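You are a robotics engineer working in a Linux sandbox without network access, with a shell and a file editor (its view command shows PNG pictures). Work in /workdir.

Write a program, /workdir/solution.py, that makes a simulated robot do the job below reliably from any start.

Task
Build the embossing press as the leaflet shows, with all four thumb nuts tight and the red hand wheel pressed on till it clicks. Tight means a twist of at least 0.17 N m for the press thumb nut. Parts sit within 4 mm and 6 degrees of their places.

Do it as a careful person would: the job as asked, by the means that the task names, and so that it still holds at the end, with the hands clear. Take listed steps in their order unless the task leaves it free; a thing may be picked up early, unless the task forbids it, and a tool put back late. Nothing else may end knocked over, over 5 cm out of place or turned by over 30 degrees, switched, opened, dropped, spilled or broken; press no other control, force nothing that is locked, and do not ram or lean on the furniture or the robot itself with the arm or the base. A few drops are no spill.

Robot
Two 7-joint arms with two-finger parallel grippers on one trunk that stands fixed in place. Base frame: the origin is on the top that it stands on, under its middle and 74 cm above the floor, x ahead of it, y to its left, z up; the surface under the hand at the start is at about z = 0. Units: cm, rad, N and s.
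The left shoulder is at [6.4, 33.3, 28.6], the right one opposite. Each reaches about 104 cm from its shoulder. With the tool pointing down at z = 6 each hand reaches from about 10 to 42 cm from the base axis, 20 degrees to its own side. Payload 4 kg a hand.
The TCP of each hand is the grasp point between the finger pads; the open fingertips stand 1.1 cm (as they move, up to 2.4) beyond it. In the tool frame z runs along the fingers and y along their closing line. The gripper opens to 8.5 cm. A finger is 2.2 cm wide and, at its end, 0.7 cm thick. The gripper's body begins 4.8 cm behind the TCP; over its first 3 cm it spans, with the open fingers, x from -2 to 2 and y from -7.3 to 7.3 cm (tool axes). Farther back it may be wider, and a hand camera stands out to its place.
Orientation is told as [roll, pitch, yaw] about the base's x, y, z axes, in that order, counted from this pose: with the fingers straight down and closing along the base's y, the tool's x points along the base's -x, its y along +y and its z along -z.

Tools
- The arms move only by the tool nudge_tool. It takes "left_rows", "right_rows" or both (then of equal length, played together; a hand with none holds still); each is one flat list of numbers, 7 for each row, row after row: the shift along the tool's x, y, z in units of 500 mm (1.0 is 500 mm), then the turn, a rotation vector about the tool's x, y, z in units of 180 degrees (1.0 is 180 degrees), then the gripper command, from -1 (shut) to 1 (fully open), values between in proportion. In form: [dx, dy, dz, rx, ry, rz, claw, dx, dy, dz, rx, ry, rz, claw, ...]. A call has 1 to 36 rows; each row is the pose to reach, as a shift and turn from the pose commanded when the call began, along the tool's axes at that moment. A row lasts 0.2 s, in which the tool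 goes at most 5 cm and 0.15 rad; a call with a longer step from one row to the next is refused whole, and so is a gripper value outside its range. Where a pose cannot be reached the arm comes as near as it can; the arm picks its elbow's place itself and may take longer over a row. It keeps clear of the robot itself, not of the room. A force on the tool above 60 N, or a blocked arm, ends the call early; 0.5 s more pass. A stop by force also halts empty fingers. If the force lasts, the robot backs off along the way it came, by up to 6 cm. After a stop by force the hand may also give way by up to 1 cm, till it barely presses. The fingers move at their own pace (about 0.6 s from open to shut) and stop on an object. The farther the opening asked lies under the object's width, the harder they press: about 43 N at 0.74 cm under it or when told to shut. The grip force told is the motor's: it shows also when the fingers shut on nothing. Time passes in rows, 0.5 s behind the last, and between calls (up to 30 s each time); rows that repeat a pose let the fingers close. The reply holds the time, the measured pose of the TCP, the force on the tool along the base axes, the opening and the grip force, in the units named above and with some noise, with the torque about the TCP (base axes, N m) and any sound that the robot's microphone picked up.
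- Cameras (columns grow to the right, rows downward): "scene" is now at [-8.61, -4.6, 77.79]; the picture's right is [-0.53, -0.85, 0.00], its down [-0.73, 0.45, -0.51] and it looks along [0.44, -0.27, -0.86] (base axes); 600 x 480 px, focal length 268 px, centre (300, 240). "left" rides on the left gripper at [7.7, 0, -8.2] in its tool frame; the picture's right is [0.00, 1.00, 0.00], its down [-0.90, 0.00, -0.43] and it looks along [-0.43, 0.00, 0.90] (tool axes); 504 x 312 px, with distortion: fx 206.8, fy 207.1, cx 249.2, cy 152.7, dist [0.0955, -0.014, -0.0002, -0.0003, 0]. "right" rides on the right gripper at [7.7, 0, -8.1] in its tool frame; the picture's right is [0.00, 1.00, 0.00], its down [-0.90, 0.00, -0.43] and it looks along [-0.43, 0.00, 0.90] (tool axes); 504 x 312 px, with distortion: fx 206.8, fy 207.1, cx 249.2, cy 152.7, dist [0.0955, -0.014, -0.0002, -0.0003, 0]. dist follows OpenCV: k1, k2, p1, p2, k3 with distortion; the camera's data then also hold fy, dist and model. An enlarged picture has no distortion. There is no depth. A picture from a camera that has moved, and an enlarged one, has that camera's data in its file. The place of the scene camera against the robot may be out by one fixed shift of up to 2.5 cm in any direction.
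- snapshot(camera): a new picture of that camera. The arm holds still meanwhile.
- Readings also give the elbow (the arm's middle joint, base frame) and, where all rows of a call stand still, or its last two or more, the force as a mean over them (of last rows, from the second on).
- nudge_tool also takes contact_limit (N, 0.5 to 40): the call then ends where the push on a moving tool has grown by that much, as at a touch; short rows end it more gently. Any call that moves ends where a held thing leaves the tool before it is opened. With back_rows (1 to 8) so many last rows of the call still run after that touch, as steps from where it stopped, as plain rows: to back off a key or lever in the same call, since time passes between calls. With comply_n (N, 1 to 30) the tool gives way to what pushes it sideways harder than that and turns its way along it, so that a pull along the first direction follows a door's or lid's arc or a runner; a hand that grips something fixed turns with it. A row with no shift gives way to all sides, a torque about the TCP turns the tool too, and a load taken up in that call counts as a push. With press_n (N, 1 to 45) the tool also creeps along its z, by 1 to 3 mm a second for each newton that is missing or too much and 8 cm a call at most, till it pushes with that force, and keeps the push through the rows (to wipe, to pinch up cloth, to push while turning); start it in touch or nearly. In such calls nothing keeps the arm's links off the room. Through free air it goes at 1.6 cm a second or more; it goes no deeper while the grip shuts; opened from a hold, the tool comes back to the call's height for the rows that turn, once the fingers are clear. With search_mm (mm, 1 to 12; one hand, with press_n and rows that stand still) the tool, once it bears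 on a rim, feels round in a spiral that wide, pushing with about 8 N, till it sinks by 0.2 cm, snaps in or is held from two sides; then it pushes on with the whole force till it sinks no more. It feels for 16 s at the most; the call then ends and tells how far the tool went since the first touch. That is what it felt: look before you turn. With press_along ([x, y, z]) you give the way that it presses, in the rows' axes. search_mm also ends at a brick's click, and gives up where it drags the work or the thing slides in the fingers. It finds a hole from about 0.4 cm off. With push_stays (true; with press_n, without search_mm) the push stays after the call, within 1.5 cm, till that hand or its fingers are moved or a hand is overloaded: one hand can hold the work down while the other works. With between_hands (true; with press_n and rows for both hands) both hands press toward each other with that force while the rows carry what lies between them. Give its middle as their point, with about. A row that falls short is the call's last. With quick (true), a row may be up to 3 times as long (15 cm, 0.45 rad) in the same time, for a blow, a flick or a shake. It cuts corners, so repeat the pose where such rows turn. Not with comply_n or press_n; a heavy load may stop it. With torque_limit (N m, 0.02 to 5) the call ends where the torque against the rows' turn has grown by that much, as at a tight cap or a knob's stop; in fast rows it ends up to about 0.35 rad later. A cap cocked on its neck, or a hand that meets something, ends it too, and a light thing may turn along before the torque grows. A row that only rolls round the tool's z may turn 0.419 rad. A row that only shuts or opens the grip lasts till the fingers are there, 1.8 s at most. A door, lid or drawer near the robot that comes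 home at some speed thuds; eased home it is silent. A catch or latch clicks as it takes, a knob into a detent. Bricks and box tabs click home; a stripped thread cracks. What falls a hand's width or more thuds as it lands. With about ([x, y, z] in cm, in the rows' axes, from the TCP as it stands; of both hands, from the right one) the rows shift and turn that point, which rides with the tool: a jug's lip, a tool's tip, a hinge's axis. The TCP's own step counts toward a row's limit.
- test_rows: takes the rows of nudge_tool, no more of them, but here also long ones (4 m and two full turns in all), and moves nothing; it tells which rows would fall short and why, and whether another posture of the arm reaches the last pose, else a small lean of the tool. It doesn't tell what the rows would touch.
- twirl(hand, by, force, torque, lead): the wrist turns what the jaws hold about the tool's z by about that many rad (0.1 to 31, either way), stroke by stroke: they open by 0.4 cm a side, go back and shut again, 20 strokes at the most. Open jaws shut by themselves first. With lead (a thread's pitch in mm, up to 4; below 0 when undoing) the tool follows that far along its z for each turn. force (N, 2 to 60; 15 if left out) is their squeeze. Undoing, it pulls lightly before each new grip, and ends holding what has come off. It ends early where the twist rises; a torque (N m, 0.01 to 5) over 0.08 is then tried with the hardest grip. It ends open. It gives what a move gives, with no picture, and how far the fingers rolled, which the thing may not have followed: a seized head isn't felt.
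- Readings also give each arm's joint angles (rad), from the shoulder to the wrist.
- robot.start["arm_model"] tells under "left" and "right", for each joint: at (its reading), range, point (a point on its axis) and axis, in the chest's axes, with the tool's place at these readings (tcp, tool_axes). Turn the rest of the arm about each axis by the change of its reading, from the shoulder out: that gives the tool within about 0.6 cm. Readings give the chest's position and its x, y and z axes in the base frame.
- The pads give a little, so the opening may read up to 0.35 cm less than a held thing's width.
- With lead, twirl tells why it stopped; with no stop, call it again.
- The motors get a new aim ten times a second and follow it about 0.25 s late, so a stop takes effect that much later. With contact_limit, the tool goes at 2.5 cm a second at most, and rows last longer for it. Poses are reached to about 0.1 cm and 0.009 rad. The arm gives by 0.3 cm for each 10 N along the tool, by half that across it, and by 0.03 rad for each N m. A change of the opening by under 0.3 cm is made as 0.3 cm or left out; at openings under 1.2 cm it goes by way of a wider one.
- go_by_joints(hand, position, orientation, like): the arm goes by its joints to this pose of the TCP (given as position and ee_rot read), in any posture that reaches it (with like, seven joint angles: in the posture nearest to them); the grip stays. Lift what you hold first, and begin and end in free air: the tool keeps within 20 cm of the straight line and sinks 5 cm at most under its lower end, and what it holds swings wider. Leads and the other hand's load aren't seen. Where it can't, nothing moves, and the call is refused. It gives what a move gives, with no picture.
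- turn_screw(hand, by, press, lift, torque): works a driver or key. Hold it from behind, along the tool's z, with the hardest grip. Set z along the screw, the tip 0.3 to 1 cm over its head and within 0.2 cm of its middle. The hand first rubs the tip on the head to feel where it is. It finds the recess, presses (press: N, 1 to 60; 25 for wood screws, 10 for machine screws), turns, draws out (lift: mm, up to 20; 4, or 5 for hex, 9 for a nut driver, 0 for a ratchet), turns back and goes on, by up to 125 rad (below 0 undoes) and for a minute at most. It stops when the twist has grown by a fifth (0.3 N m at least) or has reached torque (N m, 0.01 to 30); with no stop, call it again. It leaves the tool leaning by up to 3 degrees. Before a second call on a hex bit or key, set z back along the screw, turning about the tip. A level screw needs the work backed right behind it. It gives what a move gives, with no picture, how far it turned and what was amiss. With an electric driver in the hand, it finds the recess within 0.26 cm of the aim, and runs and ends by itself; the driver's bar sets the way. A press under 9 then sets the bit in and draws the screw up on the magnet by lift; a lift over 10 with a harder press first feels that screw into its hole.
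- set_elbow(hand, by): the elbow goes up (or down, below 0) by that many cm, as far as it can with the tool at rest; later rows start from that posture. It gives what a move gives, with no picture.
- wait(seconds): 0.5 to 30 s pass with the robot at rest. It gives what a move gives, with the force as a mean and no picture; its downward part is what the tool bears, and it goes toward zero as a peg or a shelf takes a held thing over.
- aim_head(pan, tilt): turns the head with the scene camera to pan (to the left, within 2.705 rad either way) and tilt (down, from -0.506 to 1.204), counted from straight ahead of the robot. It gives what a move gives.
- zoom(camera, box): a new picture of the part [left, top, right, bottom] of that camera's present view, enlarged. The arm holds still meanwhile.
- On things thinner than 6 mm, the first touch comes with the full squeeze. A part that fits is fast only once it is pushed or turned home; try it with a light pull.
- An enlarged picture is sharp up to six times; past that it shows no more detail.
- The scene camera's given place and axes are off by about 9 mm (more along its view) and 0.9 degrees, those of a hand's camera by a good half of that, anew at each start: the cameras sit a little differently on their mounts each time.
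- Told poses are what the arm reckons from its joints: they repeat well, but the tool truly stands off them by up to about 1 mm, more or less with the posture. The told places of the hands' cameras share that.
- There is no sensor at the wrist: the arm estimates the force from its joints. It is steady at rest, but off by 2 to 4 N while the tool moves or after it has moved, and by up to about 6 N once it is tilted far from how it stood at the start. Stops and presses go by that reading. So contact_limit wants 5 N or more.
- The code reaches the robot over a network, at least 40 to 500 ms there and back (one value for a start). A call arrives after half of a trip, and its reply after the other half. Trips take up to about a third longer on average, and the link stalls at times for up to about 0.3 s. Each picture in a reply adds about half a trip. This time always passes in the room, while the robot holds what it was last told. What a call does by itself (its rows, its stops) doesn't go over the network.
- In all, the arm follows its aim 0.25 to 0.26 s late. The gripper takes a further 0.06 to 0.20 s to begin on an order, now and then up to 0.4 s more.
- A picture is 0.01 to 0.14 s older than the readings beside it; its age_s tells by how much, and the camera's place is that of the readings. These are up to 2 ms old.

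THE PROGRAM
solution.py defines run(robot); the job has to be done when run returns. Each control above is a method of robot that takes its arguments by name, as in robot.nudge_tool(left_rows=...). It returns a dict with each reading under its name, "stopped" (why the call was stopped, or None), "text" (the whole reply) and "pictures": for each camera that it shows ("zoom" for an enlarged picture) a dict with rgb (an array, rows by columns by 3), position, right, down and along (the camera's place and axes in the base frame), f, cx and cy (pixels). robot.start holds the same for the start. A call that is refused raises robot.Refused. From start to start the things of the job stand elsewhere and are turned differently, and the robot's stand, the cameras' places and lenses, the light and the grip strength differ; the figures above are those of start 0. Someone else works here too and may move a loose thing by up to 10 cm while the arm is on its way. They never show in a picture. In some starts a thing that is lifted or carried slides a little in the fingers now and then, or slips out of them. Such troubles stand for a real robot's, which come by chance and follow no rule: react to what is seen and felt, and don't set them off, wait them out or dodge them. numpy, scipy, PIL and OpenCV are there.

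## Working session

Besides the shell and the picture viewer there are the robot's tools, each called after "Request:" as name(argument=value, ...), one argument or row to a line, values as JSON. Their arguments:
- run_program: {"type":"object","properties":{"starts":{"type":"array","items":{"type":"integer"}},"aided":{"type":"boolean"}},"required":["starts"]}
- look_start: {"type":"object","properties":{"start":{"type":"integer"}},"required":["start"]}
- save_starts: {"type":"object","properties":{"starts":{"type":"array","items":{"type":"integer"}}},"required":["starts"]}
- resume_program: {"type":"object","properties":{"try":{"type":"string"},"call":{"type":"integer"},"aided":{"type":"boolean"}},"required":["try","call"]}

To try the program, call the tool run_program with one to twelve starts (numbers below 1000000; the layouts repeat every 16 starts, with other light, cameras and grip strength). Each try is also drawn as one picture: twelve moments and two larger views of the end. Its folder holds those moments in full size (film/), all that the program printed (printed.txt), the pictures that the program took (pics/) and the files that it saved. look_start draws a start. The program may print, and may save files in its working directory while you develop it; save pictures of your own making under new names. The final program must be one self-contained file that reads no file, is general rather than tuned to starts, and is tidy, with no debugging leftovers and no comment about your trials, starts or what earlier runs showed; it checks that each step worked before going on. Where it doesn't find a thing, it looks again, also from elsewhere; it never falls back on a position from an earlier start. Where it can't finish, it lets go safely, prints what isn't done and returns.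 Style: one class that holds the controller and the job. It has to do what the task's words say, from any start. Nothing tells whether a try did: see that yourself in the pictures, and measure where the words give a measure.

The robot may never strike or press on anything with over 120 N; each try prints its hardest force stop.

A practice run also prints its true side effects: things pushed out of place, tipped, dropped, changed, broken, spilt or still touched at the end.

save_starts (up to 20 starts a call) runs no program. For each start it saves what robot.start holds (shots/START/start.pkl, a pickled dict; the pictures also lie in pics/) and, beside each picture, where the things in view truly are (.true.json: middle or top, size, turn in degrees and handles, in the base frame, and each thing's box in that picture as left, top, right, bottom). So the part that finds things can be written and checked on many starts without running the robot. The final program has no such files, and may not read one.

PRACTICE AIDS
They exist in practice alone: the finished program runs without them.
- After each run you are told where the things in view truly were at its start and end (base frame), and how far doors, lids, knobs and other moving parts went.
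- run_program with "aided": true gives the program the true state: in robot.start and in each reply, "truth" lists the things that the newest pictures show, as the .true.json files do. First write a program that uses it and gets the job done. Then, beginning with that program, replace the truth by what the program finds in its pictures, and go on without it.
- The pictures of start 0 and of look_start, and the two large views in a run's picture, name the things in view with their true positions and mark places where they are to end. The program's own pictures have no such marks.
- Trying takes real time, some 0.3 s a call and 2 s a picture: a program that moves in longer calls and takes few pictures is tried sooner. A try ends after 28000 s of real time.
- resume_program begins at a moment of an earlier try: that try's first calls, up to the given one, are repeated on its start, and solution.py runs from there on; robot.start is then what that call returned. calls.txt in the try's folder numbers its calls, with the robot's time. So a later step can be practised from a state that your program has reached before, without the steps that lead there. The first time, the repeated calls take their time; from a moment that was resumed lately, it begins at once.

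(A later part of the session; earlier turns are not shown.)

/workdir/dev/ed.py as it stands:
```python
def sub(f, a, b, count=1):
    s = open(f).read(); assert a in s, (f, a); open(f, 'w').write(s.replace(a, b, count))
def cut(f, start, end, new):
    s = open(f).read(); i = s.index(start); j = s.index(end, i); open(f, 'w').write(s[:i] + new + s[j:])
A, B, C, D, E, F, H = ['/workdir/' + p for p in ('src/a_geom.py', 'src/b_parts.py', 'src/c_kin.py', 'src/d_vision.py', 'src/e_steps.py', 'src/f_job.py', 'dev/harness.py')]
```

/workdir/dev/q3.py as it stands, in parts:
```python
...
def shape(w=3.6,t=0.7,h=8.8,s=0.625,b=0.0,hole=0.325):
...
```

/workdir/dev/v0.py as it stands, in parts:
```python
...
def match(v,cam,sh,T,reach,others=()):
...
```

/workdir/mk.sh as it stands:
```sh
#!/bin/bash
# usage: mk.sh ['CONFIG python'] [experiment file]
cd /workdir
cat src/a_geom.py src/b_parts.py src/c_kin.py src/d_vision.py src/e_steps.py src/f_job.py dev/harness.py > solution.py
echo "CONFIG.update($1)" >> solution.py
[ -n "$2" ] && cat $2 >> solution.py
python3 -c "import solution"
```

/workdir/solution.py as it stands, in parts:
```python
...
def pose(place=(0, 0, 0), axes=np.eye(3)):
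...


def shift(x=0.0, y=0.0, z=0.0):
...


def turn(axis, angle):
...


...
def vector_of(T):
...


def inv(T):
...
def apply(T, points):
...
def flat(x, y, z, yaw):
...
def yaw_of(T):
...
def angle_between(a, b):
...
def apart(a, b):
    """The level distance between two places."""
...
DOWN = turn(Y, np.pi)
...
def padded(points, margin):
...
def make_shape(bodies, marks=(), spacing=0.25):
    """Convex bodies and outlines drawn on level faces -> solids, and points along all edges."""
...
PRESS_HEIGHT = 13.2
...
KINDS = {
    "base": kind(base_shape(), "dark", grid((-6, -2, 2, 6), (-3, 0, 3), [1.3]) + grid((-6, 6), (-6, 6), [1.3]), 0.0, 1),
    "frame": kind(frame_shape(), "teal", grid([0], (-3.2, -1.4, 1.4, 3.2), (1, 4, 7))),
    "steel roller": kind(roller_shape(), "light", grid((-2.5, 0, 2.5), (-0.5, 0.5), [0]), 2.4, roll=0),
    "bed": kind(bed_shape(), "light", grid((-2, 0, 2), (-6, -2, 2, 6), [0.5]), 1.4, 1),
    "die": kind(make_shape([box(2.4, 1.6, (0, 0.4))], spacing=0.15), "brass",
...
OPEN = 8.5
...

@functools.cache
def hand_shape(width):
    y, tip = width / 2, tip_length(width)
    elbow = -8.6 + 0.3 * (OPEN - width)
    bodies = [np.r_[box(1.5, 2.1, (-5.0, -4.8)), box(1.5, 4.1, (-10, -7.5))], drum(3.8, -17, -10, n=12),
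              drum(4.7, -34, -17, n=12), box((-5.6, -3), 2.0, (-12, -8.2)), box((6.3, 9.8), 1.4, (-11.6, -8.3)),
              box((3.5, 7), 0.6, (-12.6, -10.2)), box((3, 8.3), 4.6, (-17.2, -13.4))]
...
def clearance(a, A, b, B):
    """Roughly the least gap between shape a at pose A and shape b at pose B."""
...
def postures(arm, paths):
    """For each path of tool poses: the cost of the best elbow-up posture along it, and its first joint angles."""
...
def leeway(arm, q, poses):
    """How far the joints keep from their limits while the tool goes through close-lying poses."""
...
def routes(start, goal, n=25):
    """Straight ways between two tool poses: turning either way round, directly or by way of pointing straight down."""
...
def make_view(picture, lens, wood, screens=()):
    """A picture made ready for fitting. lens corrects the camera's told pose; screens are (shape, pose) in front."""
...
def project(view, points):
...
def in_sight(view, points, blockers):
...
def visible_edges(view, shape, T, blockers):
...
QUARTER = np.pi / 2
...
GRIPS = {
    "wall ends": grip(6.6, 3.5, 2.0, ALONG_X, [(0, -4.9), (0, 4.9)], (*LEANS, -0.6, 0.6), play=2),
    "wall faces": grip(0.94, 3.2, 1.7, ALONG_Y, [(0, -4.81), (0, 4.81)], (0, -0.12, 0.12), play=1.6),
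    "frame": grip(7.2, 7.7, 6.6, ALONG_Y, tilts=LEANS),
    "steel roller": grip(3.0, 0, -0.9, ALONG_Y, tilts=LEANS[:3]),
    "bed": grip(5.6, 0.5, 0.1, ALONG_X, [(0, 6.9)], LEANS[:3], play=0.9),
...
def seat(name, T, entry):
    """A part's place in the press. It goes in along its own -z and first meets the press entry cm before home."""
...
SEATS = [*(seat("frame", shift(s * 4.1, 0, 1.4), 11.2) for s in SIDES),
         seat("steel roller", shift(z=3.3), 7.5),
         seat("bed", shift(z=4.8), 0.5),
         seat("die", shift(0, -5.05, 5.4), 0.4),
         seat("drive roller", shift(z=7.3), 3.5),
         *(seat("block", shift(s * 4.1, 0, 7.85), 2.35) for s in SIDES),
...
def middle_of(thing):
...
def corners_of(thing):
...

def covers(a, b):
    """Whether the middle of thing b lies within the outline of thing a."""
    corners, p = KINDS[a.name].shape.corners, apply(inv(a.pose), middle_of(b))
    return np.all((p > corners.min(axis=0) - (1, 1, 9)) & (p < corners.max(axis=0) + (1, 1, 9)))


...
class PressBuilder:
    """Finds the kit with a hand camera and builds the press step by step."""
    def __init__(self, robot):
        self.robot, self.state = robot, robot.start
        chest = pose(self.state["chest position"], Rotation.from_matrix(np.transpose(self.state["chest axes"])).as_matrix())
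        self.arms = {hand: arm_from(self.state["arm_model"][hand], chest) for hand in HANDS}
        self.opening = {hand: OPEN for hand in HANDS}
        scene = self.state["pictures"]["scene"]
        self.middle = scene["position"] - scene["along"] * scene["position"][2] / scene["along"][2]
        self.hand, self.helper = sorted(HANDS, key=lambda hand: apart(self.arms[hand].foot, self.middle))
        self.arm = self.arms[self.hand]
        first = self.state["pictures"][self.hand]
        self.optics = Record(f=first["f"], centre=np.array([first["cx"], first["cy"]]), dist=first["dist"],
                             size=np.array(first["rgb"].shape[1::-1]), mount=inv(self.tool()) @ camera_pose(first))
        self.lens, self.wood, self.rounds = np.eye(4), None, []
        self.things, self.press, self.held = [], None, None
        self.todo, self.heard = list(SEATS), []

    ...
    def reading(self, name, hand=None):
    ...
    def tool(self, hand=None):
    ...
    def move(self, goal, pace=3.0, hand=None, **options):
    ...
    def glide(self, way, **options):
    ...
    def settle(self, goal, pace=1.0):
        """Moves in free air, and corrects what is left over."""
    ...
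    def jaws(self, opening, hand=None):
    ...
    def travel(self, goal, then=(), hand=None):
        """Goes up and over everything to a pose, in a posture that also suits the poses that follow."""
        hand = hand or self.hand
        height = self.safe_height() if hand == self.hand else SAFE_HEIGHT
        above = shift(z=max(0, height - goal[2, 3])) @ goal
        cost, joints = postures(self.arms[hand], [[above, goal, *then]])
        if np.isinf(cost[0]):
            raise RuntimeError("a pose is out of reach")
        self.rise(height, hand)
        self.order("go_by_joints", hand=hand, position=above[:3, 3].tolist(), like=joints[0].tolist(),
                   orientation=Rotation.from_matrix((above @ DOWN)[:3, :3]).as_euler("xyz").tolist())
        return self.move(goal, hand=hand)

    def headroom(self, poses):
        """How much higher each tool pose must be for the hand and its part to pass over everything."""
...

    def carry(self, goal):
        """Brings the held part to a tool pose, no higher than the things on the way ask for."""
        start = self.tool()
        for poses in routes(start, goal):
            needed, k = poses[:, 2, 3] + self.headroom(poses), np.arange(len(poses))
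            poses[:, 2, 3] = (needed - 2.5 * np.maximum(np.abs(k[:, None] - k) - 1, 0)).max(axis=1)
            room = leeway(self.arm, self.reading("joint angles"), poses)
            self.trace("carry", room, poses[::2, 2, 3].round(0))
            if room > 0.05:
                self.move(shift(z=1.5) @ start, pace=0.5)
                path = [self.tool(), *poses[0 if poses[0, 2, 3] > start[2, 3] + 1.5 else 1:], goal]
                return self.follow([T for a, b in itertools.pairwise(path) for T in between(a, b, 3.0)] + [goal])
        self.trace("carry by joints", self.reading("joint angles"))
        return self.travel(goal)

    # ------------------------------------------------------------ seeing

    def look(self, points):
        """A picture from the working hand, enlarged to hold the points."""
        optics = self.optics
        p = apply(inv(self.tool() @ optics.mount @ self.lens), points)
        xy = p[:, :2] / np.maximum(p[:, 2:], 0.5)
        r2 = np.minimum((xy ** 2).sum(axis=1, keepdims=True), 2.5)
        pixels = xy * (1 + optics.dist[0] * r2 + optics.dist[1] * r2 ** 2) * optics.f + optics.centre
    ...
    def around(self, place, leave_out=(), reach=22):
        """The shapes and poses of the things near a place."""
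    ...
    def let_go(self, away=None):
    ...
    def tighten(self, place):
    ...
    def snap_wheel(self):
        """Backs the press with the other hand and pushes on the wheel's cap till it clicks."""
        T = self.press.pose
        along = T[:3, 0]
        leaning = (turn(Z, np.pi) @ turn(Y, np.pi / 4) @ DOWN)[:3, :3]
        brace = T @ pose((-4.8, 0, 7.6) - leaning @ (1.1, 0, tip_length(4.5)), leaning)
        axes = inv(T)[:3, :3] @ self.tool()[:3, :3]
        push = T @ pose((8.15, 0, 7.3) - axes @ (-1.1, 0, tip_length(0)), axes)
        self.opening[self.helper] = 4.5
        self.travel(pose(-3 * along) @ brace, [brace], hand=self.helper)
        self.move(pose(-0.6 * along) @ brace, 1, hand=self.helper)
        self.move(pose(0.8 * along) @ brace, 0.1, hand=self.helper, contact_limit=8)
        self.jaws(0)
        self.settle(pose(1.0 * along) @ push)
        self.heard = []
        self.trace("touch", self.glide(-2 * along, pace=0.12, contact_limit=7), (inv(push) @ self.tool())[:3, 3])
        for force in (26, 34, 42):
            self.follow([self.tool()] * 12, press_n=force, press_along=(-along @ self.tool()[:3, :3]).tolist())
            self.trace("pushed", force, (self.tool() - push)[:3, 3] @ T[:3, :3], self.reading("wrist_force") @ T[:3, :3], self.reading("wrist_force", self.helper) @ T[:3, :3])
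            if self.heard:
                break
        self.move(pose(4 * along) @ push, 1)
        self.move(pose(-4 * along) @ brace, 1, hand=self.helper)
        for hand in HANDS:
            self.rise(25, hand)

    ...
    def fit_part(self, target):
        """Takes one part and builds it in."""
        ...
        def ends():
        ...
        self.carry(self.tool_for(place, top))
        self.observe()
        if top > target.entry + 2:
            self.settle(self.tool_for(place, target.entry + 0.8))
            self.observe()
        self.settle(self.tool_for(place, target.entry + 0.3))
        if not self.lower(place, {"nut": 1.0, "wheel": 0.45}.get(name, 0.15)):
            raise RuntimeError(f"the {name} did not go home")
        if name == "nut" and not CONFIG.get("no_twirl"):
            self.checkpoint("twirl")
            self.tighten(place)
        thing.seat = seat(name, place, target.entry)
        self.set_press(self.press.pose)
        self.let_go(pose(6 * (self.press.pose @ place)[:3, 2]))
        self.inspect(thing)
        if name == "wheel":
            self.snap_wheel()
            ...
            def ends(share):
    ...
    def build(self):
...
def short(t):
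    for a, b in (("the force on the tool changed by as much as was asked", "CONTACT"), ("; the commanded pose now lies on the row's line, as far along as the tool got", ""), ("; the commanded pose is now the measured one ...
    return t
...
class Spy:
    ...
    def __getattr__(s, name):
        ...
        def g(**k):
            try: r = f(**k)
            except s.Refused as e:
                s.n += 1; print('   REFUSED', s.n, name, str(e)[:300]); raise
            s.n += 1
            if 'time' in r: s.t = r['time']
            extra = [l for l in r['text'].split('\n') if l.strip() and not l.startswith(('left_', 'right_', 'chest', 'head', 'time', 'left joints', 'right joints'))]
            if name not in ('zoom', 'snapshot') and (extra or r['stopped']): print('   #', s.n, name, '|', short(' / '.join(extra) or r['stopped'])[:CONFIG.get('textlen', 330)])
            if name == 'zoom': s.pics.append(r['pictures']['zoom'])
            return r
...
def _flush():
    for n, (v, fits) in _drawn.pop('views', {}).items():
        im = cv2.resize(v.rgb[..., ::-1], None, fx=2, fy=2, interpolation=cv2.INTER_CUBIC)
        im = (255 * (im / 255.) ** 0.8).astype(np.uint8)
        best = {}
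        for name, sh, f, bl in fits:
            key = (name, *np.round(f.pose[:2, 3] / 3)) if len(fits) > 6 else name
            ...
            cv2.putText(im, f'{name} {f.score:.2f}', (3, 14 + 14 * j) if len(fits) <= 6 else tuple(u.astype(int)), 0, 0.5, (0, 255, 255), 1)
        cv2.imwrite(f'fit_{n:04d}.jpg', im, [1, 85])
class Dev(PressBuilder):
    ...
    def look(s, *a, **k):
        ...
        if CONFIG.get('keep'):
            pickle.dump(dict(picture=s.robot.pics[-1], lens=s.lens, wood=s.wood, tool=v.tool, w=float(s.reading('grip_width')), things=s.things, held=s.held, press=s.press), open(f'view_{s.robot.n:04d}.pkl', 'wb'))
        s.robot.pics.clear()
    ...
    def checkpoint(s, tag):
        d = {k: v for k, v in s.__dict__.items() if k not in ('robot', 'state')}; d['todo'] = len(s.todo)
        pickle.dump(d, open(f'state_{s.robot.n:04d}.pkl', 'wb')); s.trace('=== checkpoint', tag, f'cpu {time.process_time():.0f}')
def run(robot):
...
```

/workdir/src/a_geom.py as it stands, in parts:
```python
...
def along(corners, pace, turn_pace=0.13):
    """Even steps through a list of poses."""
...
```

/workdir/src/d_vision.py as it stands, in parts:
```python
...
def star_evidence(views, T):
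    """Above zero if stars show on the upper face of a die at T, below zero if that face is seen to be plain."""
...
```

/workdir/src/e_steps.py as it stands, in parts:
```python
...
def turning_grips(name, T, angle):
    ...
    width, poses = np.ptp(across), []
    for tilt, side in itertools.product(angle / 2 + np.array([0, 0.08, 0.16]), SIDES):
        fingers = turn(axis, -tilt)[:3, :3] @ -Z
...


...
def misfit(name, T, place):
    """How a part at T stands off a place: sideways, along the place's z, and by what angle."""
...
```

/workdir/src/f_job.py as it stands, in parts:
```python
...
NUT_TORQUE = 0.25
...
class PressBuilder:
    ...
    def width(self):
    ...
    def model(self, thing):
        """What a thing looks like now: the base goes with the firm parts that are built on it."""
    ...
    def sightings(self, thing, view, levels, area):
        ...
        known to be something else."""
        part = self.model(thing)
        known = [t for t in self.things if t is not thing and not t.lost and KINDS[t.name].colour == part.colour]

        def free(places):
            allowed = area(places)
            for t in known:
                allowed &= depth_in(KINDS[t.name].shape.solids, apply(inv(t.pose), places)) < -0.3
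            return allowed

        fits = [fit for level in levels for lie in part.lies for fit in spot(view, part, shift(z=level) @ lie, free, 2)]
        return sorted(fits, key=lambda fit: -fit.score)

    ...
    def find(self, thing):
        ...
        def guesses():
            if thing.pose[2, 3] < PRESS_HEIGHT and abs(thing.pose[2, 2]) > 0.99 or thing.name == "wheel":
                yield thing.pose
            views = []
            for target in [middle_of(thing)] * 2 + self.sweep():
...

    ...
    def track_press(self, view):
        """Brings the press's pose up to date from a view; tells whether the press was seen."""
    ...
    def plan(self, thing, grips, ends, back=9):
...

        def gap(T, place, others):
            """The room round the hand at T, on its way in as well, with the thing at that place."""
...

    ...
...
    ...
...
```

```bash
    def reach(self, thing, grips, ends, back=9):
        """Looks closely at a thing and brings the open jaws round it. Gives the chosen list of poses."""
        for _ in range(3):
            choice = self.plan(thing, grips, ends(), back)
            if choice is None:
                raise RuntimeError(f"the {thing.name} is out of reach")
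            (G, path), expected = choice, thing.pose
            self.travel(expected @ G @ shift(z=-back), [expected @ G], opening=OPEN)
            self.recheck(thing)
            change = vector_of(inv(expected) @ thing.pose)
            if np.linalg.norm(change[:3]) < 1.0 and np.linalg.norm(change[3:]) < 0.2:
                break
        goal = thing.pose @ G
        self.opening[self.hand] = grips.opening
        self.settle(goal @ shift(z=4.5 - back if back < 12 else 3 - back), pace=2)
        if not self.move(goal, pace=0.5, contact_limit=8):
            self.settle(goal)
        elif (inv(goal) @ self.tool())[2, 3] > -0.3:
            self.glide(0.1 * Z)
        else:
            self.give_up_grip(thing, goal, "the fingers met something on the way to")
        return path

    def give_up_grip(self, thing, goal, why):
        self.failed_grips.append(goal)
        thing.lost = True
        self.move(self.tool() @ shift(z=-6), pace=1.5)
        raise RuntimeError(f"{why} the {thing.name}")

    def take(self, thing, grips, ends, back=9):
        """Grips a thing so that it can go through one of the lists of poses, and gives that list."""
        path = self.reach(thing, grips, ends, back)
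        self.jaws(0)
        if abs(self.width() - grips.width) > 0.45:
            self.jaws(grips.opening)
            self.give_up_grip(thing, self.tool(), "the jaws missed")
        thing.in_hand, thing.origin = inv(self.tool()) @ thing.pose, thing.pose
        self.held, self.grips = thing, grips
        return path

    def let_go(self, away):
        self.held = None
        self.jaws(self.grips.opening)
        self.glide(away)

    def put_down(self, T):
        """Sets the held part down, by feel, at about pose T."""
        thing = self.held
        self.carry(shift(z=1.2) @ T @ inv(thing.in_hand))
        self.glide(-2.2 * Z, pace=0.15, contact_limit=6)
        self.glide(0.1 * Z)
        thing.pose = self.tool() @ thing.in_hand
        thing.lost = True
        self.let_go(-7 * self.tool()[:3, 2])

    def spare_place(self):
        """A bare spot among the things of the job, far enough from the arm's foot for a leaning hand."""
        view = self.look_at(self.press.pose[:3, 3], 45, 40)
        pixels = np.argwhere(edge_maps(view, 0).max(axis=0) > 0.15)[:, ::-1]
        outline = np.vstack([corners_of(t) for t in self.things] + [arm.foot for arm in self.arms.values()])
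        places = np.array(grid(np.arange(-40, 41.0), np.arange(-40, 41.0), [0.6])) + self.press.pose[:3, 3]
        places = places[(outside_of(outline, places) == 0) & inside(view, project(view, places), 25)]
        clutter = np.vstack([ground_points(view, pixels, 0.6)] + [corners_of(t) for t in self.things])
        room = KDTree(clutter[:, :2]).query(places[:, :2])[0]
        cost = (0.5 * np.maximum(30 - apart(places, self.foot), 0) + 0.2 * np.maximum(apart(places, self.foot) - 45, 0)
                + 0.5 * np.maximum(20 - apart(places, self.press.pose[:3, 3]), 0) - np.minimum(room, 8))
        return places[cost.argmin()]

    def turn_over(self, thing):
        """Turns a fallen part toward upright; where the hand cannot lean that way, it moves the part to where it can."""
        place = pose(self.spare_place())
        fallen = angle_between(thing.pose[:3, 2], Z)
        for angle in (min(fallen, 1.7), min(fallen, QUARTER), 0.0):
            def options():
                grips, turned = turning_grips(thing.name, thing.pose, angle)
                ends = [place @ turn(Z, yaw) @ turned for yaw in ALL_ROUND]
                return grips, [[shift(z=4) @ T, T] for T in ends if angle or T[:3, 2] @ (self.foot - T[:3, 3]) > -1]

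            if self.plan(thing, *options()):
                self.put_down(self.take(thing, options()[0], lambda: options()[1])[-1])
                return
        raise RuntimeError(f"the fallen {thing.name} is out of reach")

    # ------------------------------------------------------------ building in

    def tool_for(self, place, height):
        """The tool pose that holds the part this high over its seat."""
        return self.press.pose @ place @ shift(z=height) @ inv(self.held.in_hand)

    def height_over(self, place):
        return (inv(self.press.pose @ place) @ self.tool() @ self.held.in_hand)[2, 3]

    def lower(self, target, taps):
        """Lowers the held part into its seat. Where it catches, it taps round for the way. Tells if it got home."""
        axes = (self.press.pose @ target.pose)[:3, :3]
        caught, left, last = np.inf, iter(()), np.zeros(2)
        while True:
            self.glide(-(self.height_over(target.pose) + 0.45) * axes[:, 2], pace=0.15, contact_limit=7)
            height = self.height_over(target.pose)
            if height < target.home:
                return True
            if height < caught - 0.3:
                caught, left, last = height, iter(taps), np.zeros(2)
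            tap = next(left, None)
            self.glide(0.15 * axes[:, 2], pace=0.15)
            if tap is None:
                return False
            self.glide(axes[:, :2] @ (tap - last))
            last = tap

    def aim(self, target, height):
        """Looks at the held part and the press, and brings the part to that height over its seat."""
        view = self.observe()
        if view and target.name == "die":
            bed = self.track_bed(view)
            target.pose = min(twins("die", bed.seat.pose @ POCKET), key=lambda T: np.abs(T - target.pose).max())
        if view:
            self.settle(self.tool_for(target.pose, height))
        return view is not None

    def insert(self, thing, target):
        """Takes an upright part and puts it into its seat."""
        top = target.entry + 1.5
        if thing.name != "wheel":
            top = max(top, PRESS_HEIGHT + 0.6 - target.pose[2, 3] - KINDS[thing.name].shape.corners[:, 2].min())
        path = self.take(thing, GRIPS[thing.name], lambda: [[T @ shift(z=top), T] for T in
                                                            twins(thing.name, self.press.pose @ target.pose)])
        target = seat(thing.name, inv(self.press.pose) @ path[-1], target.entry, target.home)
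        way_out = path[-1][:3, 2]
        self.carry(self.tool_for(target.pose, top))
        seen, height = top < target.entry + 2 or self.aim(target, target.entry + 0.8), target.entry + 0.3
        for taps in (TAPS[:6], TAPS[:16], TAPS):
            seen = seen and self.aim(target, height)
            if seen and self.lower(target, taps):
                thing.seat, thing.pose = target, self.press.pose @ target.pose
                self.let_go(6 * way_out)
                return
            height = self.height_over(target.pose) + 0.15
        self.glide((top - self.height_over(target.pose)) * way_out, pace=0.7)
        self.failed_grips.append(thing.origin @ inv(thing.in_hand))
        raise RuntimeError(f"the {thing.name} did not go in" if seen else f"the {thing.name} or the press was not seen")

    def fit_part(self, target):
        """Builds in the nearest loose part of the seat's kind, wherever and however it lies."""
        place = self.press.pose @ target.pose
        thing = min((t for t in self.things if t.name == target.name and not t.seat),
                    key=lambda t: apart(middle_of(t), place[:3, 3]) - 100 * t.lost)
        for _ in range(6):
            if thing.lost:
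                self.find(thing)
            aside, height, angle = misfit(thing.name, thing.pose, place)
            if aside < 0.25 and -0.3 < height < target.home and angle < 0.06:
                thing.seat = target
                return
            if thing.pose[2, 2] > 0.88:
                self.insert(thing, target)
                self.inspect(thing)
                return
            self.turn_over(thing)
        raise RuntimeError(f"the {thing.name} could not be set upright")

    def centre_bed(self):
        """Checks that the bed still lies in the middle of the press, and slides it back if not."""
        for _ in range(3):
            view = self.look_at(self.press.pose[:3, 3] + 6 * Z, 28, 9)
            if not self.track_press(view):
                raise RuntimeError("the press is not where it was")
            bed = self.track_bed(view)
            next(t for t in self.things if t.name == "die").seat.pose = bed.seat.pose @ POCKET
            off = bed.seat.pose[1, 3]
            if abs(off) < 0.2:
                return
            self.reach(bed, GRIPS["bed"], lambda: [[bed.pose]])
            self.jaws(0)
            self.glide(-off * self.press.pose[:3, 1], pace=0.1, contact_limit=15)
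            self.jaws(GRIPS["bed"].opening)
            self.glide(6 * Z)
            bed.seat.pose[1, 3] = 0
            self.set_pose(self.press, self.press.pose)
        raise RuntimeError("the bed does not stay in the middle")

    def tighten(self, target):
        """Spins a nut down its rod till the twist is reached."""
        nut = min((t for t in self.things if t.name == "nut" and t.seat),
                  key=lambda t: apart(t.seat.pose[:3, 3], target.pose[:3, 3]))
        place = self.press.pose @ target.pose
        G, _ = self.plan(nut, GRIPS["nut"], [[nut.pose]])
        G = inv(place) @ nut.pose @ G
        self.travel(place @ G @ shift(z=-7), [place @ G], opening=GRIPS["nut"].opening)
        if not self.track_press(self.look(padded(corners_of(self.press), 0.5))):
            raise RuntimeError("the press is not where it was")
        goal = self.press.pose @ target.pose @ shift(z=0.4) @ G
        self.settle(shift(z=2.5) @ goal, pace=2)
        if self.move(goal, pace=0.5, contact_limit=8):
            raise RuntimeError("the fingers met something beside the nut")
        for _ in range(7):
            self.move(pose(goal[:3, 3], self.tool()[:3, :3]))
            stopped = self.order("twirl", hand=self.hand, by=31, force=15, torque=NUT_TORQUE, lead=1.0)
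            if stopped:
                break
        self.glide(6 * Z)
        if "rose to the torque" not in (stopped or "") or self.inspect(nut) > 0.25:
            raise RuntimeError("the nut is not down and tight")

    def snap_wheel(self):
        """Backs the press with the other hand and pushes on the wheel's cap till it clicks."""
        T = self.press.pose
        out = T[:3, 0]
        leaning = (turn(Y, np.pi / 4) @ DOWN)[:3, :3]
        back, front = turn(Z, np.pi)[:3, :3] @ leaning, leaning @ turn(Z, np.pi)[:3, :3]
        brace = T @ pose((-4.8, 0, 7.6) - back @ (1.1, 0, tip_length(4.5)), back)
        push = T @ pose((8.15, 0, 7.3) - front @ (-1.1, 0, tip_length(0)), front)
        if np.abs(self.tool() - push)[:3, :3].max() > 0.3 or self.tool()[2, 3] > 15:
            self.travel(pose(5 * out) @ push, [push])
        self.jaws(0)
        self.travel(pose(-3 * out) @ brace, [brace], self.helper, opening=4.5)
        self.move(pose(-0.6 * out) @ brace, 1, self.helper)
        self.move(pose(0.8 * out) @ brace, 0.1, self.helper, contact_limit=8)
        self.settle(pose(1.2 * out) @ push)
        self.glide(-2.2 * out, pace=0.12, contact_limit=7)
        for force in (26, 34, 42):
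            self.follow([self.tool()] * 12, press_n=force, press_along=(-out @ self.tool()[:3, :3]).tolist())
            if self.clicked():
                break
        self.move(pose(5 * out) @ push, 1)
        self.move(pose(-4 * out) @ brace, 1, self.helper)
        if not self.clicked():
            self.press.lost = True
            raise RuntimeError("the wheel did not click")

    def clicked(self):
        return "snap" in self.heard or "click" in self.heard

    # ------------------------------------------------------------ setting up

    def choose_station(self, view):
        """A free place between the parts where the hand can work straight down, the wheel's side facing away
        from the helping arm."""
        here = self.press.pose[:3, 3]
        ground = np.array(grid(np.arange(-30, 30, 0.5), np.arange(-30, 30, 0.5), [0.6])) + here
        seen = in_sight(view, ground, [(make_shape([box(8.2, 8, (0, 14))]), self.press.pose)])
        taken = ground[seen & (sample(cv2.blur(view.colours["wood"], (5, 5)), project(view, ground)) < 0.2)]
        places = np.array(grid(np.arange(-18, 18.5), np.arange(-18, 18.5), [0])) + here
        room = KDTree(taken[:, :2]).query(places[:, :2])[0]
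        cost = (8 * np.maximum(10.8 - room, 0) + np.maximum(12.5 - room, 0) + 0.1 * apart(places, here)
                + 2 * np.maximum(30 - apart(places, self.foot), 0)
                + outside_of(np.vstack([corners_of(t) for t in self.things]), places))
        best = places[cost.argmin()]
        side = np.cross(Z, best - self.foot)
        side *= np.sign(side @ (best - self.arms[self.helper].foot))
        return flat(*best, np.arctan2(side[1], side[0]))

    def at_station(self):
        aside, _, angle = misfit("base", self.press.pose, self.station)
        return aside < 1.5 and angle < 0.15

    def shift_base(self):
        """Takes the base by a wall and brings it toward the station, turning it as far as one grip allows."""
        def ends(share):
            T = self.press.pose
            angle = share * wrap(yaw_of(self.station) - yaw_of(T))
            return [[flat(*T[:3, 3] + (self.station - T)[:3, 3] * min(1, 2 * s), yaw_of(T) + angle * s)
                     for s in np.linspace(0, 1, 7)]]

        for hold, share in (("wall faces", 1), ("wall faces", 0.6), ("wall faces", 0.3), ("wall ends", 0)):
            if self.plan(self.press, GRIPS[hold], ends(share), 16):
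                break
        path = self.take(self.press, GRIPS[hold], lambda: ends(share), 16)
        lift = shift(z=0.8 if share else 0.1)
        self.follow(along([self.tool()] + [lift @ T @ inv(self.press.in_hand) for T in path], 0.8, 0.06))
        self.set_base_down()
        self.recheck(self.press)

    def set_base_down(self):
        T = self.tool() @ self.press.in_hand
        self.glide(-T[2, 3] * Z, pace=0.2, contact_limit=18)
        self.set_pose(self.press, on_table(T))
        self.let_go(-13 * self.tool()[:3, 2])

    def find_base(self):
        """Clears the other arm away, finds the base from high up and gauges the camera on it."""
        for hand in HANDS:
            self.rise(30, hand)
        foot = self.arms[self.helper].foot
        self.travel(flat(foot[0] + 35, foot[1], 32, QUARTER) @ DOWN, hand=self.helper)
        self.things, self.press = [], None
        self.note(self.look_at(self.middle, 45, 60), ["base"])
        self.survey(["base"], [])
        base = self.things[0] if self.things else new_thing("base", pose(self.middle), 0)
        if not self.things:
            self.find(base)
        self.things, self.press, base.seat = [base], base, seat("base", np.eye(4))
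        self.calibrate()

    def find_parts(self):
        """Finds all loose parts, looks closely at the doubtful ones, and chooses where to build."""
        self.things = [self.press]
        wide = self.look_at(self.press.pose[:3, 3], 45, 40)
        self.note(wide, ["frame", "block", "top plate", "wheel"])
        groups = [[middle_of(t) for t in self.things if t.name in group]
                  for group in (("frame", "block"), ("top plate", "wheel"))]
        self.things = [self.press]
        self.survey(list(KINDS)[1:], [np.mean(group, axis=0) for group in groups if group])
        for name in KINDS:
            self.things += [new_thing(name, pose(self.middle + 20 * Z), 0) for _ in range(NEEDED[name] - self.count(name))]
        for thing in self.things[1:]:
            thing.lost = thing.score < 0.85
        for thing in self.things:
            if thing.lost:
                self.find(thing)
        self.station = self.choose_station(wide)

    def set_up_base(self):
        """Puts the base where both hands can work on it."""
        for _ in range(6):
            if not self.at_station():
                self.shift_base()
            if self.at_station():
                self.calibrate()
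                if self.at_station():
                    return
        raise RuntimeError("the base could not be set up")

    # ------------------------------------------------------------ the job

    def clear_hands(self):
        """Puts back what is held and lifts both hands clear."""
        if self.held and self.held is self.press:
            self.set_base_down()
        elif self.held:
            self.put_down(self.held.origin)
        for hand in HANDS:
            self.rise(25, hand)

    def attempt(self, job):
        """Does one step, starting afresh after each setback; tells whether it worked."""
        for k in range(TRIES):
            try:
                if k:
                    self.clear_hands()
                    if self.press and self.press.lost:
                        self.find(self.press)
                job()
                return True
            except (RuntimeError, self.robot.Refused) as setback:
                print(f"Setback: {setback}.")
        return False

    def steps(self):
        yield "find the base", self.find_base
        yield "find the parts", self.find_parts
        yield "set up the base", self.set_up_base
        for target in SEATS[:-1]:
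            yield f"fit the {target.name}", functools.partial(self.fit_part, target)
            if target.name == "drive roller":
                yield "centre the bed", self.centre_bed
            if target.name == "nut":
                yield "tighten the nut", functools.partial(self.tighten, target)
        yield "fit the wheel", functools.partial(self.fit_part, SEATS[-1])
        yield "press the wheel home", self.snap_wheel

    def build(self):
        todo = list(self.steps())
        while todo and self.attempt(todo[0][1]):
            todo.pop(0)
        self.attempt(self.clear_hands)
        print("Not done: " + ", ".join(title for title, job in todo) + "." if todo else "The press is built.")


def run(robot):
    PressBuilder(robot).build()
E
PYTHONPATH=dev python3 - <<'E'
from ed import *
sub(D,'def calibrate(sightings)','def calibration(sightings)')
sub(E,'NEEDED =','FIRM = ("base", "frame", "top plate")\nNEEDED =')
sub(E,'def twins(name','''def new_thing(name, T, score):
    """A part on the table. lost: it has to be looked for; seat: where it is built in; origin: where it was taken."""
    return Record(name=name, pose=T, score=score, lost=False, seat=None, origin=T, in_hand=None)


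def twins(name''')
E
```

```text
(no output)
```

```bash
cd /workdir && PYTHONPATH=dev python3 - <<'E'
from ed import *
cut(F,'''        def gap(T, place, others):''','''    def reach(self''','''        def gap(T, place, others, backs):
            """The room round the hand at T, and that far back from it, with the thing at that place."""
            floor = min(apply(place, KINDS[thing.name].shape.corners)[:, 2].min(), 1.4)
            if T[2, 2] > -0.62 or apply(T, hand_shape(round(grips.width, 1)).corners)[:, 2].min() < floor:
                return -np.inf
            return min((clearance(fingers, T @ shift(z=-s), *other) for other in others for s in backs), default=5)

        pick_gap = functools.cache(lambda i: gap(picks[i], thing.pose, self.around(thing), (0, 3, 6)))
        least, best = np.inf, None
        for i, j in zip(*np.unravel_index(np.argsort(cost, axis=None), cost.shape)):
            if cost[i, j] >= least:
                break
            end, room = ends[j][-1], pick_gap(i)
            others = [o for o in self.around(thing, end[:3, 3]) if thing.name != "die" or o[0] is not KINDS["bed"].shape]
            if room >= 0:
                room = min(room, gap(end @ grips.poses[i], end, others, [0]))
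            total = cost[i, j] + 8 * max(0, 0.4 - room) + 20 * (room <= 0)
            if total < least:
                least, best = total, (grips.poses[i], ends[j])
        return best

''')
sub(F,"self.settle(goal @ shift(z=4.5 - back if back < 12 else 3 - back), pace=2)","self.settle(goal @ shift(z=3.5 - back), pace=2)")
sub(E,"np.array([0, 0.08, 0.16])","np.array([0, 0.05, 0.1])")
cut(F,'    def carry(self','    # ------------------------------------------------------------ seeing','''    def carry(self, goal):
        """Brings the held part to a tool pose, no higher than the things on the way ask for."""
        thing, start = self.held, self.tool()
        if self.glide(1.5 * Z, pace=0.5, contact_limit=13):
            self.move(start, pace=0.5)
            thing.lost = True
            self.let_go(6 * Z)
            raise RuntimeError(f"the {thing.name} is stuck")
        for poses in routes(self.tool(), goal):
            needed, k = poses[:, 2, 3] + self.headroom(poses), np.arange(len(poses))
            poses[:, 2, 3] = (needed - 2.5 * np.maximum(np.abs(k[:, None] - k) - 1, 0)).max(axis=1)
            if leeway(self.arm, self.reading("joint angles"), poses) > 0.05:
                first = 0 if poses[0, 2, 3] > self.tool()[2, 3] else 1
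                self.follow(along([self.tool(), *poses[first:], goal], 3.0) + [goal])
                return
        self.travel(goal)

''')
cut(F,'''        part = self.model(thing)
        known =''','''        fits = [fit for level''','''        part = self.model(thing)
        known = [(outline_of(t.name), t.pose) for t in self.things
                 if t is not thing and not t.lost and KINDS[t.name].colour == part.colour]

        def free(places):
            return area(places) & in_sight(view, places, known)

''')
sub(E,'def covers(a, b):','''@functools.cache
def outline_of(name):
    return make_shape([padded(KINDS[name].shape.corners, 0.2)], spacing=5)


def covers(a, b):''')
sub(F,'''            if thing.pose[2, 3] < PRESS_HEIGHT and abs(thing.pose[2, 2]) > 0.99 or thing.name == "wheel":
                yield thing.pose
''','''            yield thing.pose
''')
cut(F,'    def fit_part(self','    def centre_bed','''    def fit_part(self, target):
        """Builds in the nearest loose part of the seat's kind, wherever and however it lies, and gives that part."""
        place = self.press.pose @ target.pose
        mates = [t for t in self.things if t.name == target.name]
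        for thing in mates:
            if thing.seat and apart(thing.pose[:3, 3], place[:3, 3]) < 1:
                return thing
        thing = min((t for t in mates if not t.seat), key=lambda t: apart(middle_of(t), place[:3, 3]) - 100 * t.lost)
        for _ in range(6):
            if thing.lost:
                self.find(thing)
            aside, height, angle = misfit(thing.name, thing.pose, place)
            if aside < 0.3 and -0.4 < height < target.home and angle < 0.09:
                thing.seat = Record(**vars(target))
                return thing
            if thing.pose[2, 2] > 0.88:
                self.insert(thing, target)
                self.inspect(thing)
                return thing
            self.turn_over(thing)
        raise RuntimeError(f"the {thing.name} could not be set upright")

''')
cut(F,'    def tighten(self','''        T = self.press.pose
        out = T[:3, 0]''','''    def fit_nut(self, target):
        """Puts a nut on its rod and spins it down till the twist is reached."""
        nut, grips = self.fit_part(target), GRIPS["nut"]
        holds = [target.pose @ shift(z=0.4) @ G for G in grips.poses]
        cost, joints = postures(self.arm, [[self.press.pose @ H] for H in holds])
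        hold = holds[np.argmin(cost + 0.1 * np.abs(joints - self.reading("joint angles")).max(axis=1))]
        self.travel(shift(z=6) @ self.press.pose @ hold, [self.press.pose @ hold], opening=grips.opening)
        if not self.track_press(self.look(padded(corners_of(self.press), 0.5))):
            raise RuntimeError("the press is not where it was")
        goal = self.press.pose @ hold
        self.settle(shift(z=2.5) @ goal, pace=2)
        if self.move(goal, pace=0.5, contact_limit=8):
            raise RuntimeError("the fingers met something beside the nut")
        for _ in range(7):
            self.move(flat(*goal[:3, 3], yaw_of(self.tool() @ DOWN)) @ DOWN)
            stopped = self.order("twirl", hand=self.hand, by=31, force=15, torque=NUT_TORQUE, lead=1.0)
            if stopped:
                break
        self.glide(6 * Z)
        if self.inspect(nut) > 0.25 or "rose to the torque" not in (stopped or ""):
            raise RuntimeError("the nut is not down and tight")

    def fit_wheel(self, target):
        """Puts the wheel on its shaft, backs the press with the other hand and pushes on the cap till it clicks."""
        self.fit_part(target)
''')
cut(F,'        for target in SEATS[:-1]:','    def build(self','''        for target in SEATS:
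            job = {"nut": self.fit_nut, "wheel": self.fit_wheel}.get(target.name, self.fit_part)
            yield f"fit the {target.name}", functools.partial(job, target)
            if target.name == "drive roller":
                yield "centre the bed", self.centre_bed

''')
sub(F,"except (RuntimeError, self.robot.Refused) as setback:","except (RuntimeError, ValueError, self.robot.Refused) as setback:")
sub(F,'''        way_out = path[-1][:3, 2]
''','''        way_out, self.heard = path[-1][:3, 2], ""
''')
E
cat > dev/harness.py <<'E'


# ================= development harness (not part of the final program)
import pickle, time, os, traceback, sys, builtins
CONFIG = dict()
LOG = None
def short(t):
    for a, b in (("the force on the tool changed by as much as was asked", "CONTACT"), ("; the commanded pose now lies on the row's line, as far along as the tool got", ""), ("; the commanded pose is now the measured one", ""), ("stopped in ", ""), (" (left hand)", ""), (" (right hand)", "")): t = t.replace(a, b)
    return t
def _fmt(x):
    if isinstance(x, str): return short(x)
    if isinstance(x, np.ndarray): return np.array2string(x.astype(float), precision=2, suppress_small=True, separator=' ', max_line_width=200).replace('  ', ' ')
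    if isinstance(x, (float, np.floating)): return f'{x:.2f}'
    return str(x)
def trace(*a):
    if LOG: LOG.write(f'{SPY.n:4d} {SPY.t:6.1f} ' + ' '.join(_fmt(x) for x in a) + '\n'); LOG.flush()
def print(*a, **k):
    trace('PRINT', *a)
    if LOG and a and str(a[0]).startswith('Setback') and not isinstance(sys.exc_info()[1], (RuntimeError, SPY.Refused)): trace(traceback.format_exc())
    builtins.print(*a, **k)
class Spy:
    def __init__(s, robot): s.r = robot; s.n = 0; s.start = robot.start; s.Refused = robot.Refused; s.t = 0; s.pics = []
    def __getattr__(s, name):
        f = getattr(s.r, name)
        def g(**k):
            try: r = f(**k)
            except s.Refused as e:
                s.n += 1; trace('REFUSED', name, str(e)[:300]); raise
            s.n += 1
            if 'time' in r: s.t = r['time']
            extra = [l for l in r['text'].split('\n') if l.strip() and not l.startswith(('left_', 'right_', 'chest', 'head', 'time', 'left joints', 'right joints'))]
            text = short(' / '.join(extra) or r['stopped'] or '')
            if name not in ('zoom', 'snapshot') and text and not (text.endswith('CONTACT') and len(text) < 18): trace('#', name, '|', text[:400])
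            if name == 'zoom': s.pics.append(r['pictures']['zoom'])
            return r
        return g
_fit, _track, _calibration = fit_pose, track, calibration
_drawn = {}; _last = []
def _name(part): return next((k for k, p in KINDS.items() if p is part), 'press')
def fit_pose(views, part, T, spread, about=None, blockers=(), search=True):
    f = _fit(views, part, T, spread, about, blockers, search); _last.append(f)
    if LOG:
        for v in views: _drawn.setdefault(v.n, (v, []))[1].append((_name(part), part.shape, f, list(blockers)))
    return f
def track(views, part, T, spread, about=None, blockers=()):
    _last.clear(); f = _track(views, part, T, spread, about, blockers)
    trace('  track', _name(part), 'trust', f.trust, 'sup', np.array([g.support for g in _last]), f.step)
    for v in views:
        if v.n in _drawn: _drawn[v.n][1][:] = [e for e in _drawn[v.n][1] if e[2] is f or not any(e[2] is g for g in _last)]
    return f
def calibration(r):
    out = _calibration(r); trace('  calibration', len(r[-1]), vector_of(out[0]) * [1, 1, 1, 100, 100, 100], f'{out[2]:.4f}'); return out
def _flush():
    for n, (v, fits) in list(_drawn.items()):
        im = cv2.resize(v.rgb[..., ::-1], None, fx=1.5, fy=1.5, interpolation=cv2.INTER_CUBIC)
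        im = (255 * (im / 255.) ** 0.8).astype(np.uint8)
        best = {}
        for name, sh, f, bl in fits:
            key = (name, *np.round(f.pose[:2, 3] / 4))
            if key not in best or f.evidence >= best[key][2].evidence: best[key] = (name, sh, f, bl)
        for j, (name, sh, f, bl) in enumerate(best.values()):
            if len(best) > 4 and f.score < 0.5: continue
            i = visible_edges(v, sh, f.pose, bl)
            for u in (project(v, apply(f.pose, sh.points[i])) + 0.5) * 1.5 - 0.5: cv2.circle(im, tuple((u * 16).round().astype(int)), 10, (255, 0, 255) if name != 'press' else (0, 255, 0), -1, cv2.LINE_AA, 4)
            u = project(v, f.pose[:3, 3]) * 1.5
            cv2.putText(im, f'{name} {f.score:.2f} {f.trust:.2f}', (3, 28 + 14 * j) if len(best) <= 3 else tuple(u.astype(int)), 0, 0.45, (0, 255, 255), 1)
        cv2.imwrite(f'fit_{n:04d}.jpg', im, [1, 85])
    _drawn.clear()
def where(T): return np.r_[T[:3, 3], np.degrees(yaw_of(T)), np.degrees(angle_between(T[:3, 2], Z))]
class Dev(PressBuilder):
    def look(s, *a, **k):
        if len(_drawn) > 3: _flush()
        v = super().look(*a, **k); v.n = s.robot.n; _drawn[v.n] = (v, [])
        if CONFIG.get('keep'):
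            pickle.dump(dict(picture=s.robot.pics[-1], lens=s.lens, wood=s.wood, tool=v.tool, w=s.width(), things=s.things, held=s.held, press=s.press), open(f'view_{s.robot.n:04d}.pkl', 'wb'))
        s.robot.pics.clear()
        return v
    def recheck(s, thing):
        _last.clear(); before = thing.pose
        try: super().recheck(thing)
        finally: trace('  recheck', thing.name, 'trust', np.array([f.trust for f in _last]), 'score', max(f.score for f in _last), vector_of(inv(before) @ thing.pose)[[0, 1, 5]])
    def examine(s, thing, guess):
        f = super().examine(thing, guess); trace('  examine', thing.name, where(guess), '->', *(() if f is None else (where(f.pose), 'trust', f.trust))); return f
    def find(s, thing):
        trace('find', thing.name, where(thing.pose)); super().find(thing); trace('found', thing.name, where(thing.pose))
    def survey(s, names, first):
        super().survey(names, first); trace('survey', ' '.join(f'{t.name[:5]}={t.score:.2f}' for t in s.things))
    def choose_station(s, view):
        T = super().choose_station(view); trace('station', where(T), apart(T[:3, 3], s.foot), 'from', where(s.press.pose)); return T
    def take(s, thing, grips, ends, back=9):
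        p = super().take(thing, grips, ends, back); trace('take', thing.name, s.width(), 'lean', np.degrees(angle_between(s.tool()[:3, 2], -Z)), 'radial', apart(s.tool()[:3, 3], s.foot)); return p
    def lower(s, target, taps):
        s._hs = []; ok = super().lower(target, taps); hs = s._hs[1::2]
        trace('lower', target.name, ok, len(hs) - 1, ' '.join(f'{h:.2f}' for i, h in enumerate(hs) if i in (0, len(hs) - 1) or abs(h - hs[i - 1]) > 0.15)); return ok
    def height_over(s, place):
        h = super().height_over(place); getattr(s, '_hs', []).append(h); return h
    def track_bed(s, view):
        b = super().track_bed(view); trace('  bed at', b.seat.pose[:2, 3]); return b
    def turn_over(s, thing):
        trace('turn over', thing.name, where(thing.pose)); super().turn_over(thing)
    def put_down(s, T):
        trace('put down', where(T)); super().put_down(T)
    def order(s, name, **k):
        if name == 'twirl' and CONFIG.get('no_twirl'): s._tight = True; return 'rose to the torque'
        if name == 'go_by_joints' and s.held: trace('carry by joints')
        r = super().order(name, **k)
        if k.get('press_n'): trace('  pushed', k['press_n'], s.reading('wrist_force') @ s.press.pose[:3, :3])
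        return r
    def inspect(s, thing):
        h = super().inspect(thing)
        return 0 if CONFIG.get('no_twirl') else h
    def follow(s, poses, hand=None, **feel):
        drops = CONFIG.get('drop', {})
        if s.held and drops.get(s.held.name) and len(poses) > 20 and s.held.pose[2, 2] > 0.9:
            k = int(len(poses) * drops[s.held.name].pop(0)); super().follow(poses[:k + 1]); trace('FORCED DROP', s.held.name, where(s.tool() @ s.held.in_hand))
            s.opening[s.hand] = min(OPEN, s.grips.width + 0.8); super().follow(poses[k + 1:k + 4]); s.jaws(0)
        return super().follow(poses, hand, **feel)
    def steps(s):
        for k, (title, job) in enumerate(super().steps()):
            if CONFIG.get('first', 0) <= k <= CONFIG.get('last', 99):
                def go(k=k, title=title, job=job):
                    _flush(); d = {a: v for a, v in s.__dict__.items() if a not in ('robot', 'state')}; d['_step'] = k
                    pickle.dump(d, open(f'state_{s.robot.n:04d}.pkl', 'wb')); trace('===', k, title, f'cpu {time.process_time():.0f}'); job()
                yield title, go
def run(robot):
    global SPY, LOG
    SPY = Spy(robot); LOG = open('log.txt', 'w')
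    if CONFIG.get('resume'):
        b = Dev.__new__(Dev); b.__dict__.update(pickle.load(open(CONFIG['resume'], 'rb'))); b.robot, b.state = SPY, robot.start
        CONFIG['first'] = b._step; SPY.n = int(CONFIG['resume'][-8:-4])
    else: b = Dev(SPY)
    try: (globals().get('experiment') or Dev.build)(b)
    except Exception: trace(traceback.format_exc()); traceback.print_exc(file=sys.stdout)
    finally:
        _flush(); trace('end', f'cpu {time.process_time():.0f}', *([where(b.press.pose)] if b.press else []))
E
./mk.sh "keep=True"
cat > dev/q1.py <<'E'
import sys,glob,pickle,time; sys.path.insert(0,'/workdir'); sys.path.insert(0,'/workdir/dev')
import solution as S; from solution import *
S.fit_pose=S._fit; fit_pose=S._fit; S.track=S._track; track=S._track
def load(f):
    d=pickle.load(open(f,'rb'))
    v=make_view(d['picture'],d['lens'],d['wood'],[(hand_shape(round(min(OPEN,d['w']),1)),d['tool'])]); v.tool=d['tool']
    for t in d['things']:
        if not hasattr(t,'lost'): t.lost=False
    return v,d
def builder(d):
    b=PressBuilder.__new__(PressBuilder); b.things,b.press,b.held=d['things'],d['press'],d['held']; return b
E
cat > dev/q4.py <<'E'
from q1 import *
import re,collections
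res=collections.defaultdict(list)
for run in sorted(glob.glob('/workdir/runs/019*')):
    for l in open(run+'/printed.txt'):
        m=re.match(r' *(\d+) +\S+ recheck (.*?) \d',l)
        if not m or m[2]=='base': continue
        v,d=load(f'{run}/view_{int(m[1]):04d}.pkl'); b=builder(d)
        t=min((t for t in b.things if t.name==m[2] and not t.seat),key=lambda t:np.linalg.norm(middle_of(t)-apply(v.tool,[0,0,9])))
        part=KINDS[t.name]; sp=(0.7,0.7,0,0,0,0.1*(part.repeats>0))
        f=max((fit_pose([v],part,t.pose@turn(Z,k*QUARTER),sp,blockers=b.around(t)) for k in range(4//(part.repeats or 4))),key=lambda f:f.score)
        extra=round(star_evidence([v],f.pose),2) if t.name=='die' else None
        if t.name=='die': extra=(extra,round(star_evidence([v],f.pose@shift(0.68,0.68)),2))
        size=np.ptp(part.shape.corners,axis=0)[:2].min()
        g=max(fit_pose([v],part,f.pose@shift(*o),sp,blockers=b.around(t)).trust for o in ((3.2,3.2),(-3.2,3.2)))
        res[t.name].append((f.trust,g,extra))
for k,v in res.items(): print(k,'true',np.sort([a[0] for a in v]).round(2)[:8],'off',np.sort([a[1] for a in v]).round(2)[::-1][:6],[tuple(map(float,a[2])) for a in v if a[2]])
E
cd dev && time python3 q4.py
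```

```text
frame true [0.87 0.9  0.93 0.95 0.96 0.99 1.   1.  ] off [0.33 0.29 0.28 0.27 0.27 0.27] []
steel roller true [0.87 0.88 0.96 0.96 0.96 1.04] off [0.42 0.38 0.36 0.33 0.31 0.12] []
bed true [0.82 0.93 0.94 0.97 1.04 1.05] off [0.49 0.48 0.45 0.43 0.37 0.33] []
die true [0.47 0.85 1.02 1.03 1.04] off [0.54 0.36 0.2  0.17 0.08] [(0.7599999904632568, -0.05000000074505806), (0.6800000071525574, -0.03999999910593033), (0.7400000095367432, 0.009999999776482582), (0.11999999731779099, 0.10999999940395355), (0.7599999904632568, -0.07999999821186066)]
drive roller true [1.1  1.12 1.14 1.15 1.15 1.17] off [0.56 0.51 0.31 0.25 0.23 0.18] []
block true [0.99 1.02 1.02 1.02 1.03 1.03 1.03 1.04] off [0.42 0.16 0.13 0.1  0.1  0.09] []
top plate true [1.   1.05 1.07] off [0.42 0.35 0.19] []
nut true [0.91 0.96 0.97 1.02 1.02 1.02 1.02 1.02] off [0.72 0.67 0.23 0.23 0.21 0.2 ] []
wheel true [1.   1.   1.01] off [0.25 0.17 0.13] []
real	1m8.448s
user	1m2.525s
sys	0m0.308s
```

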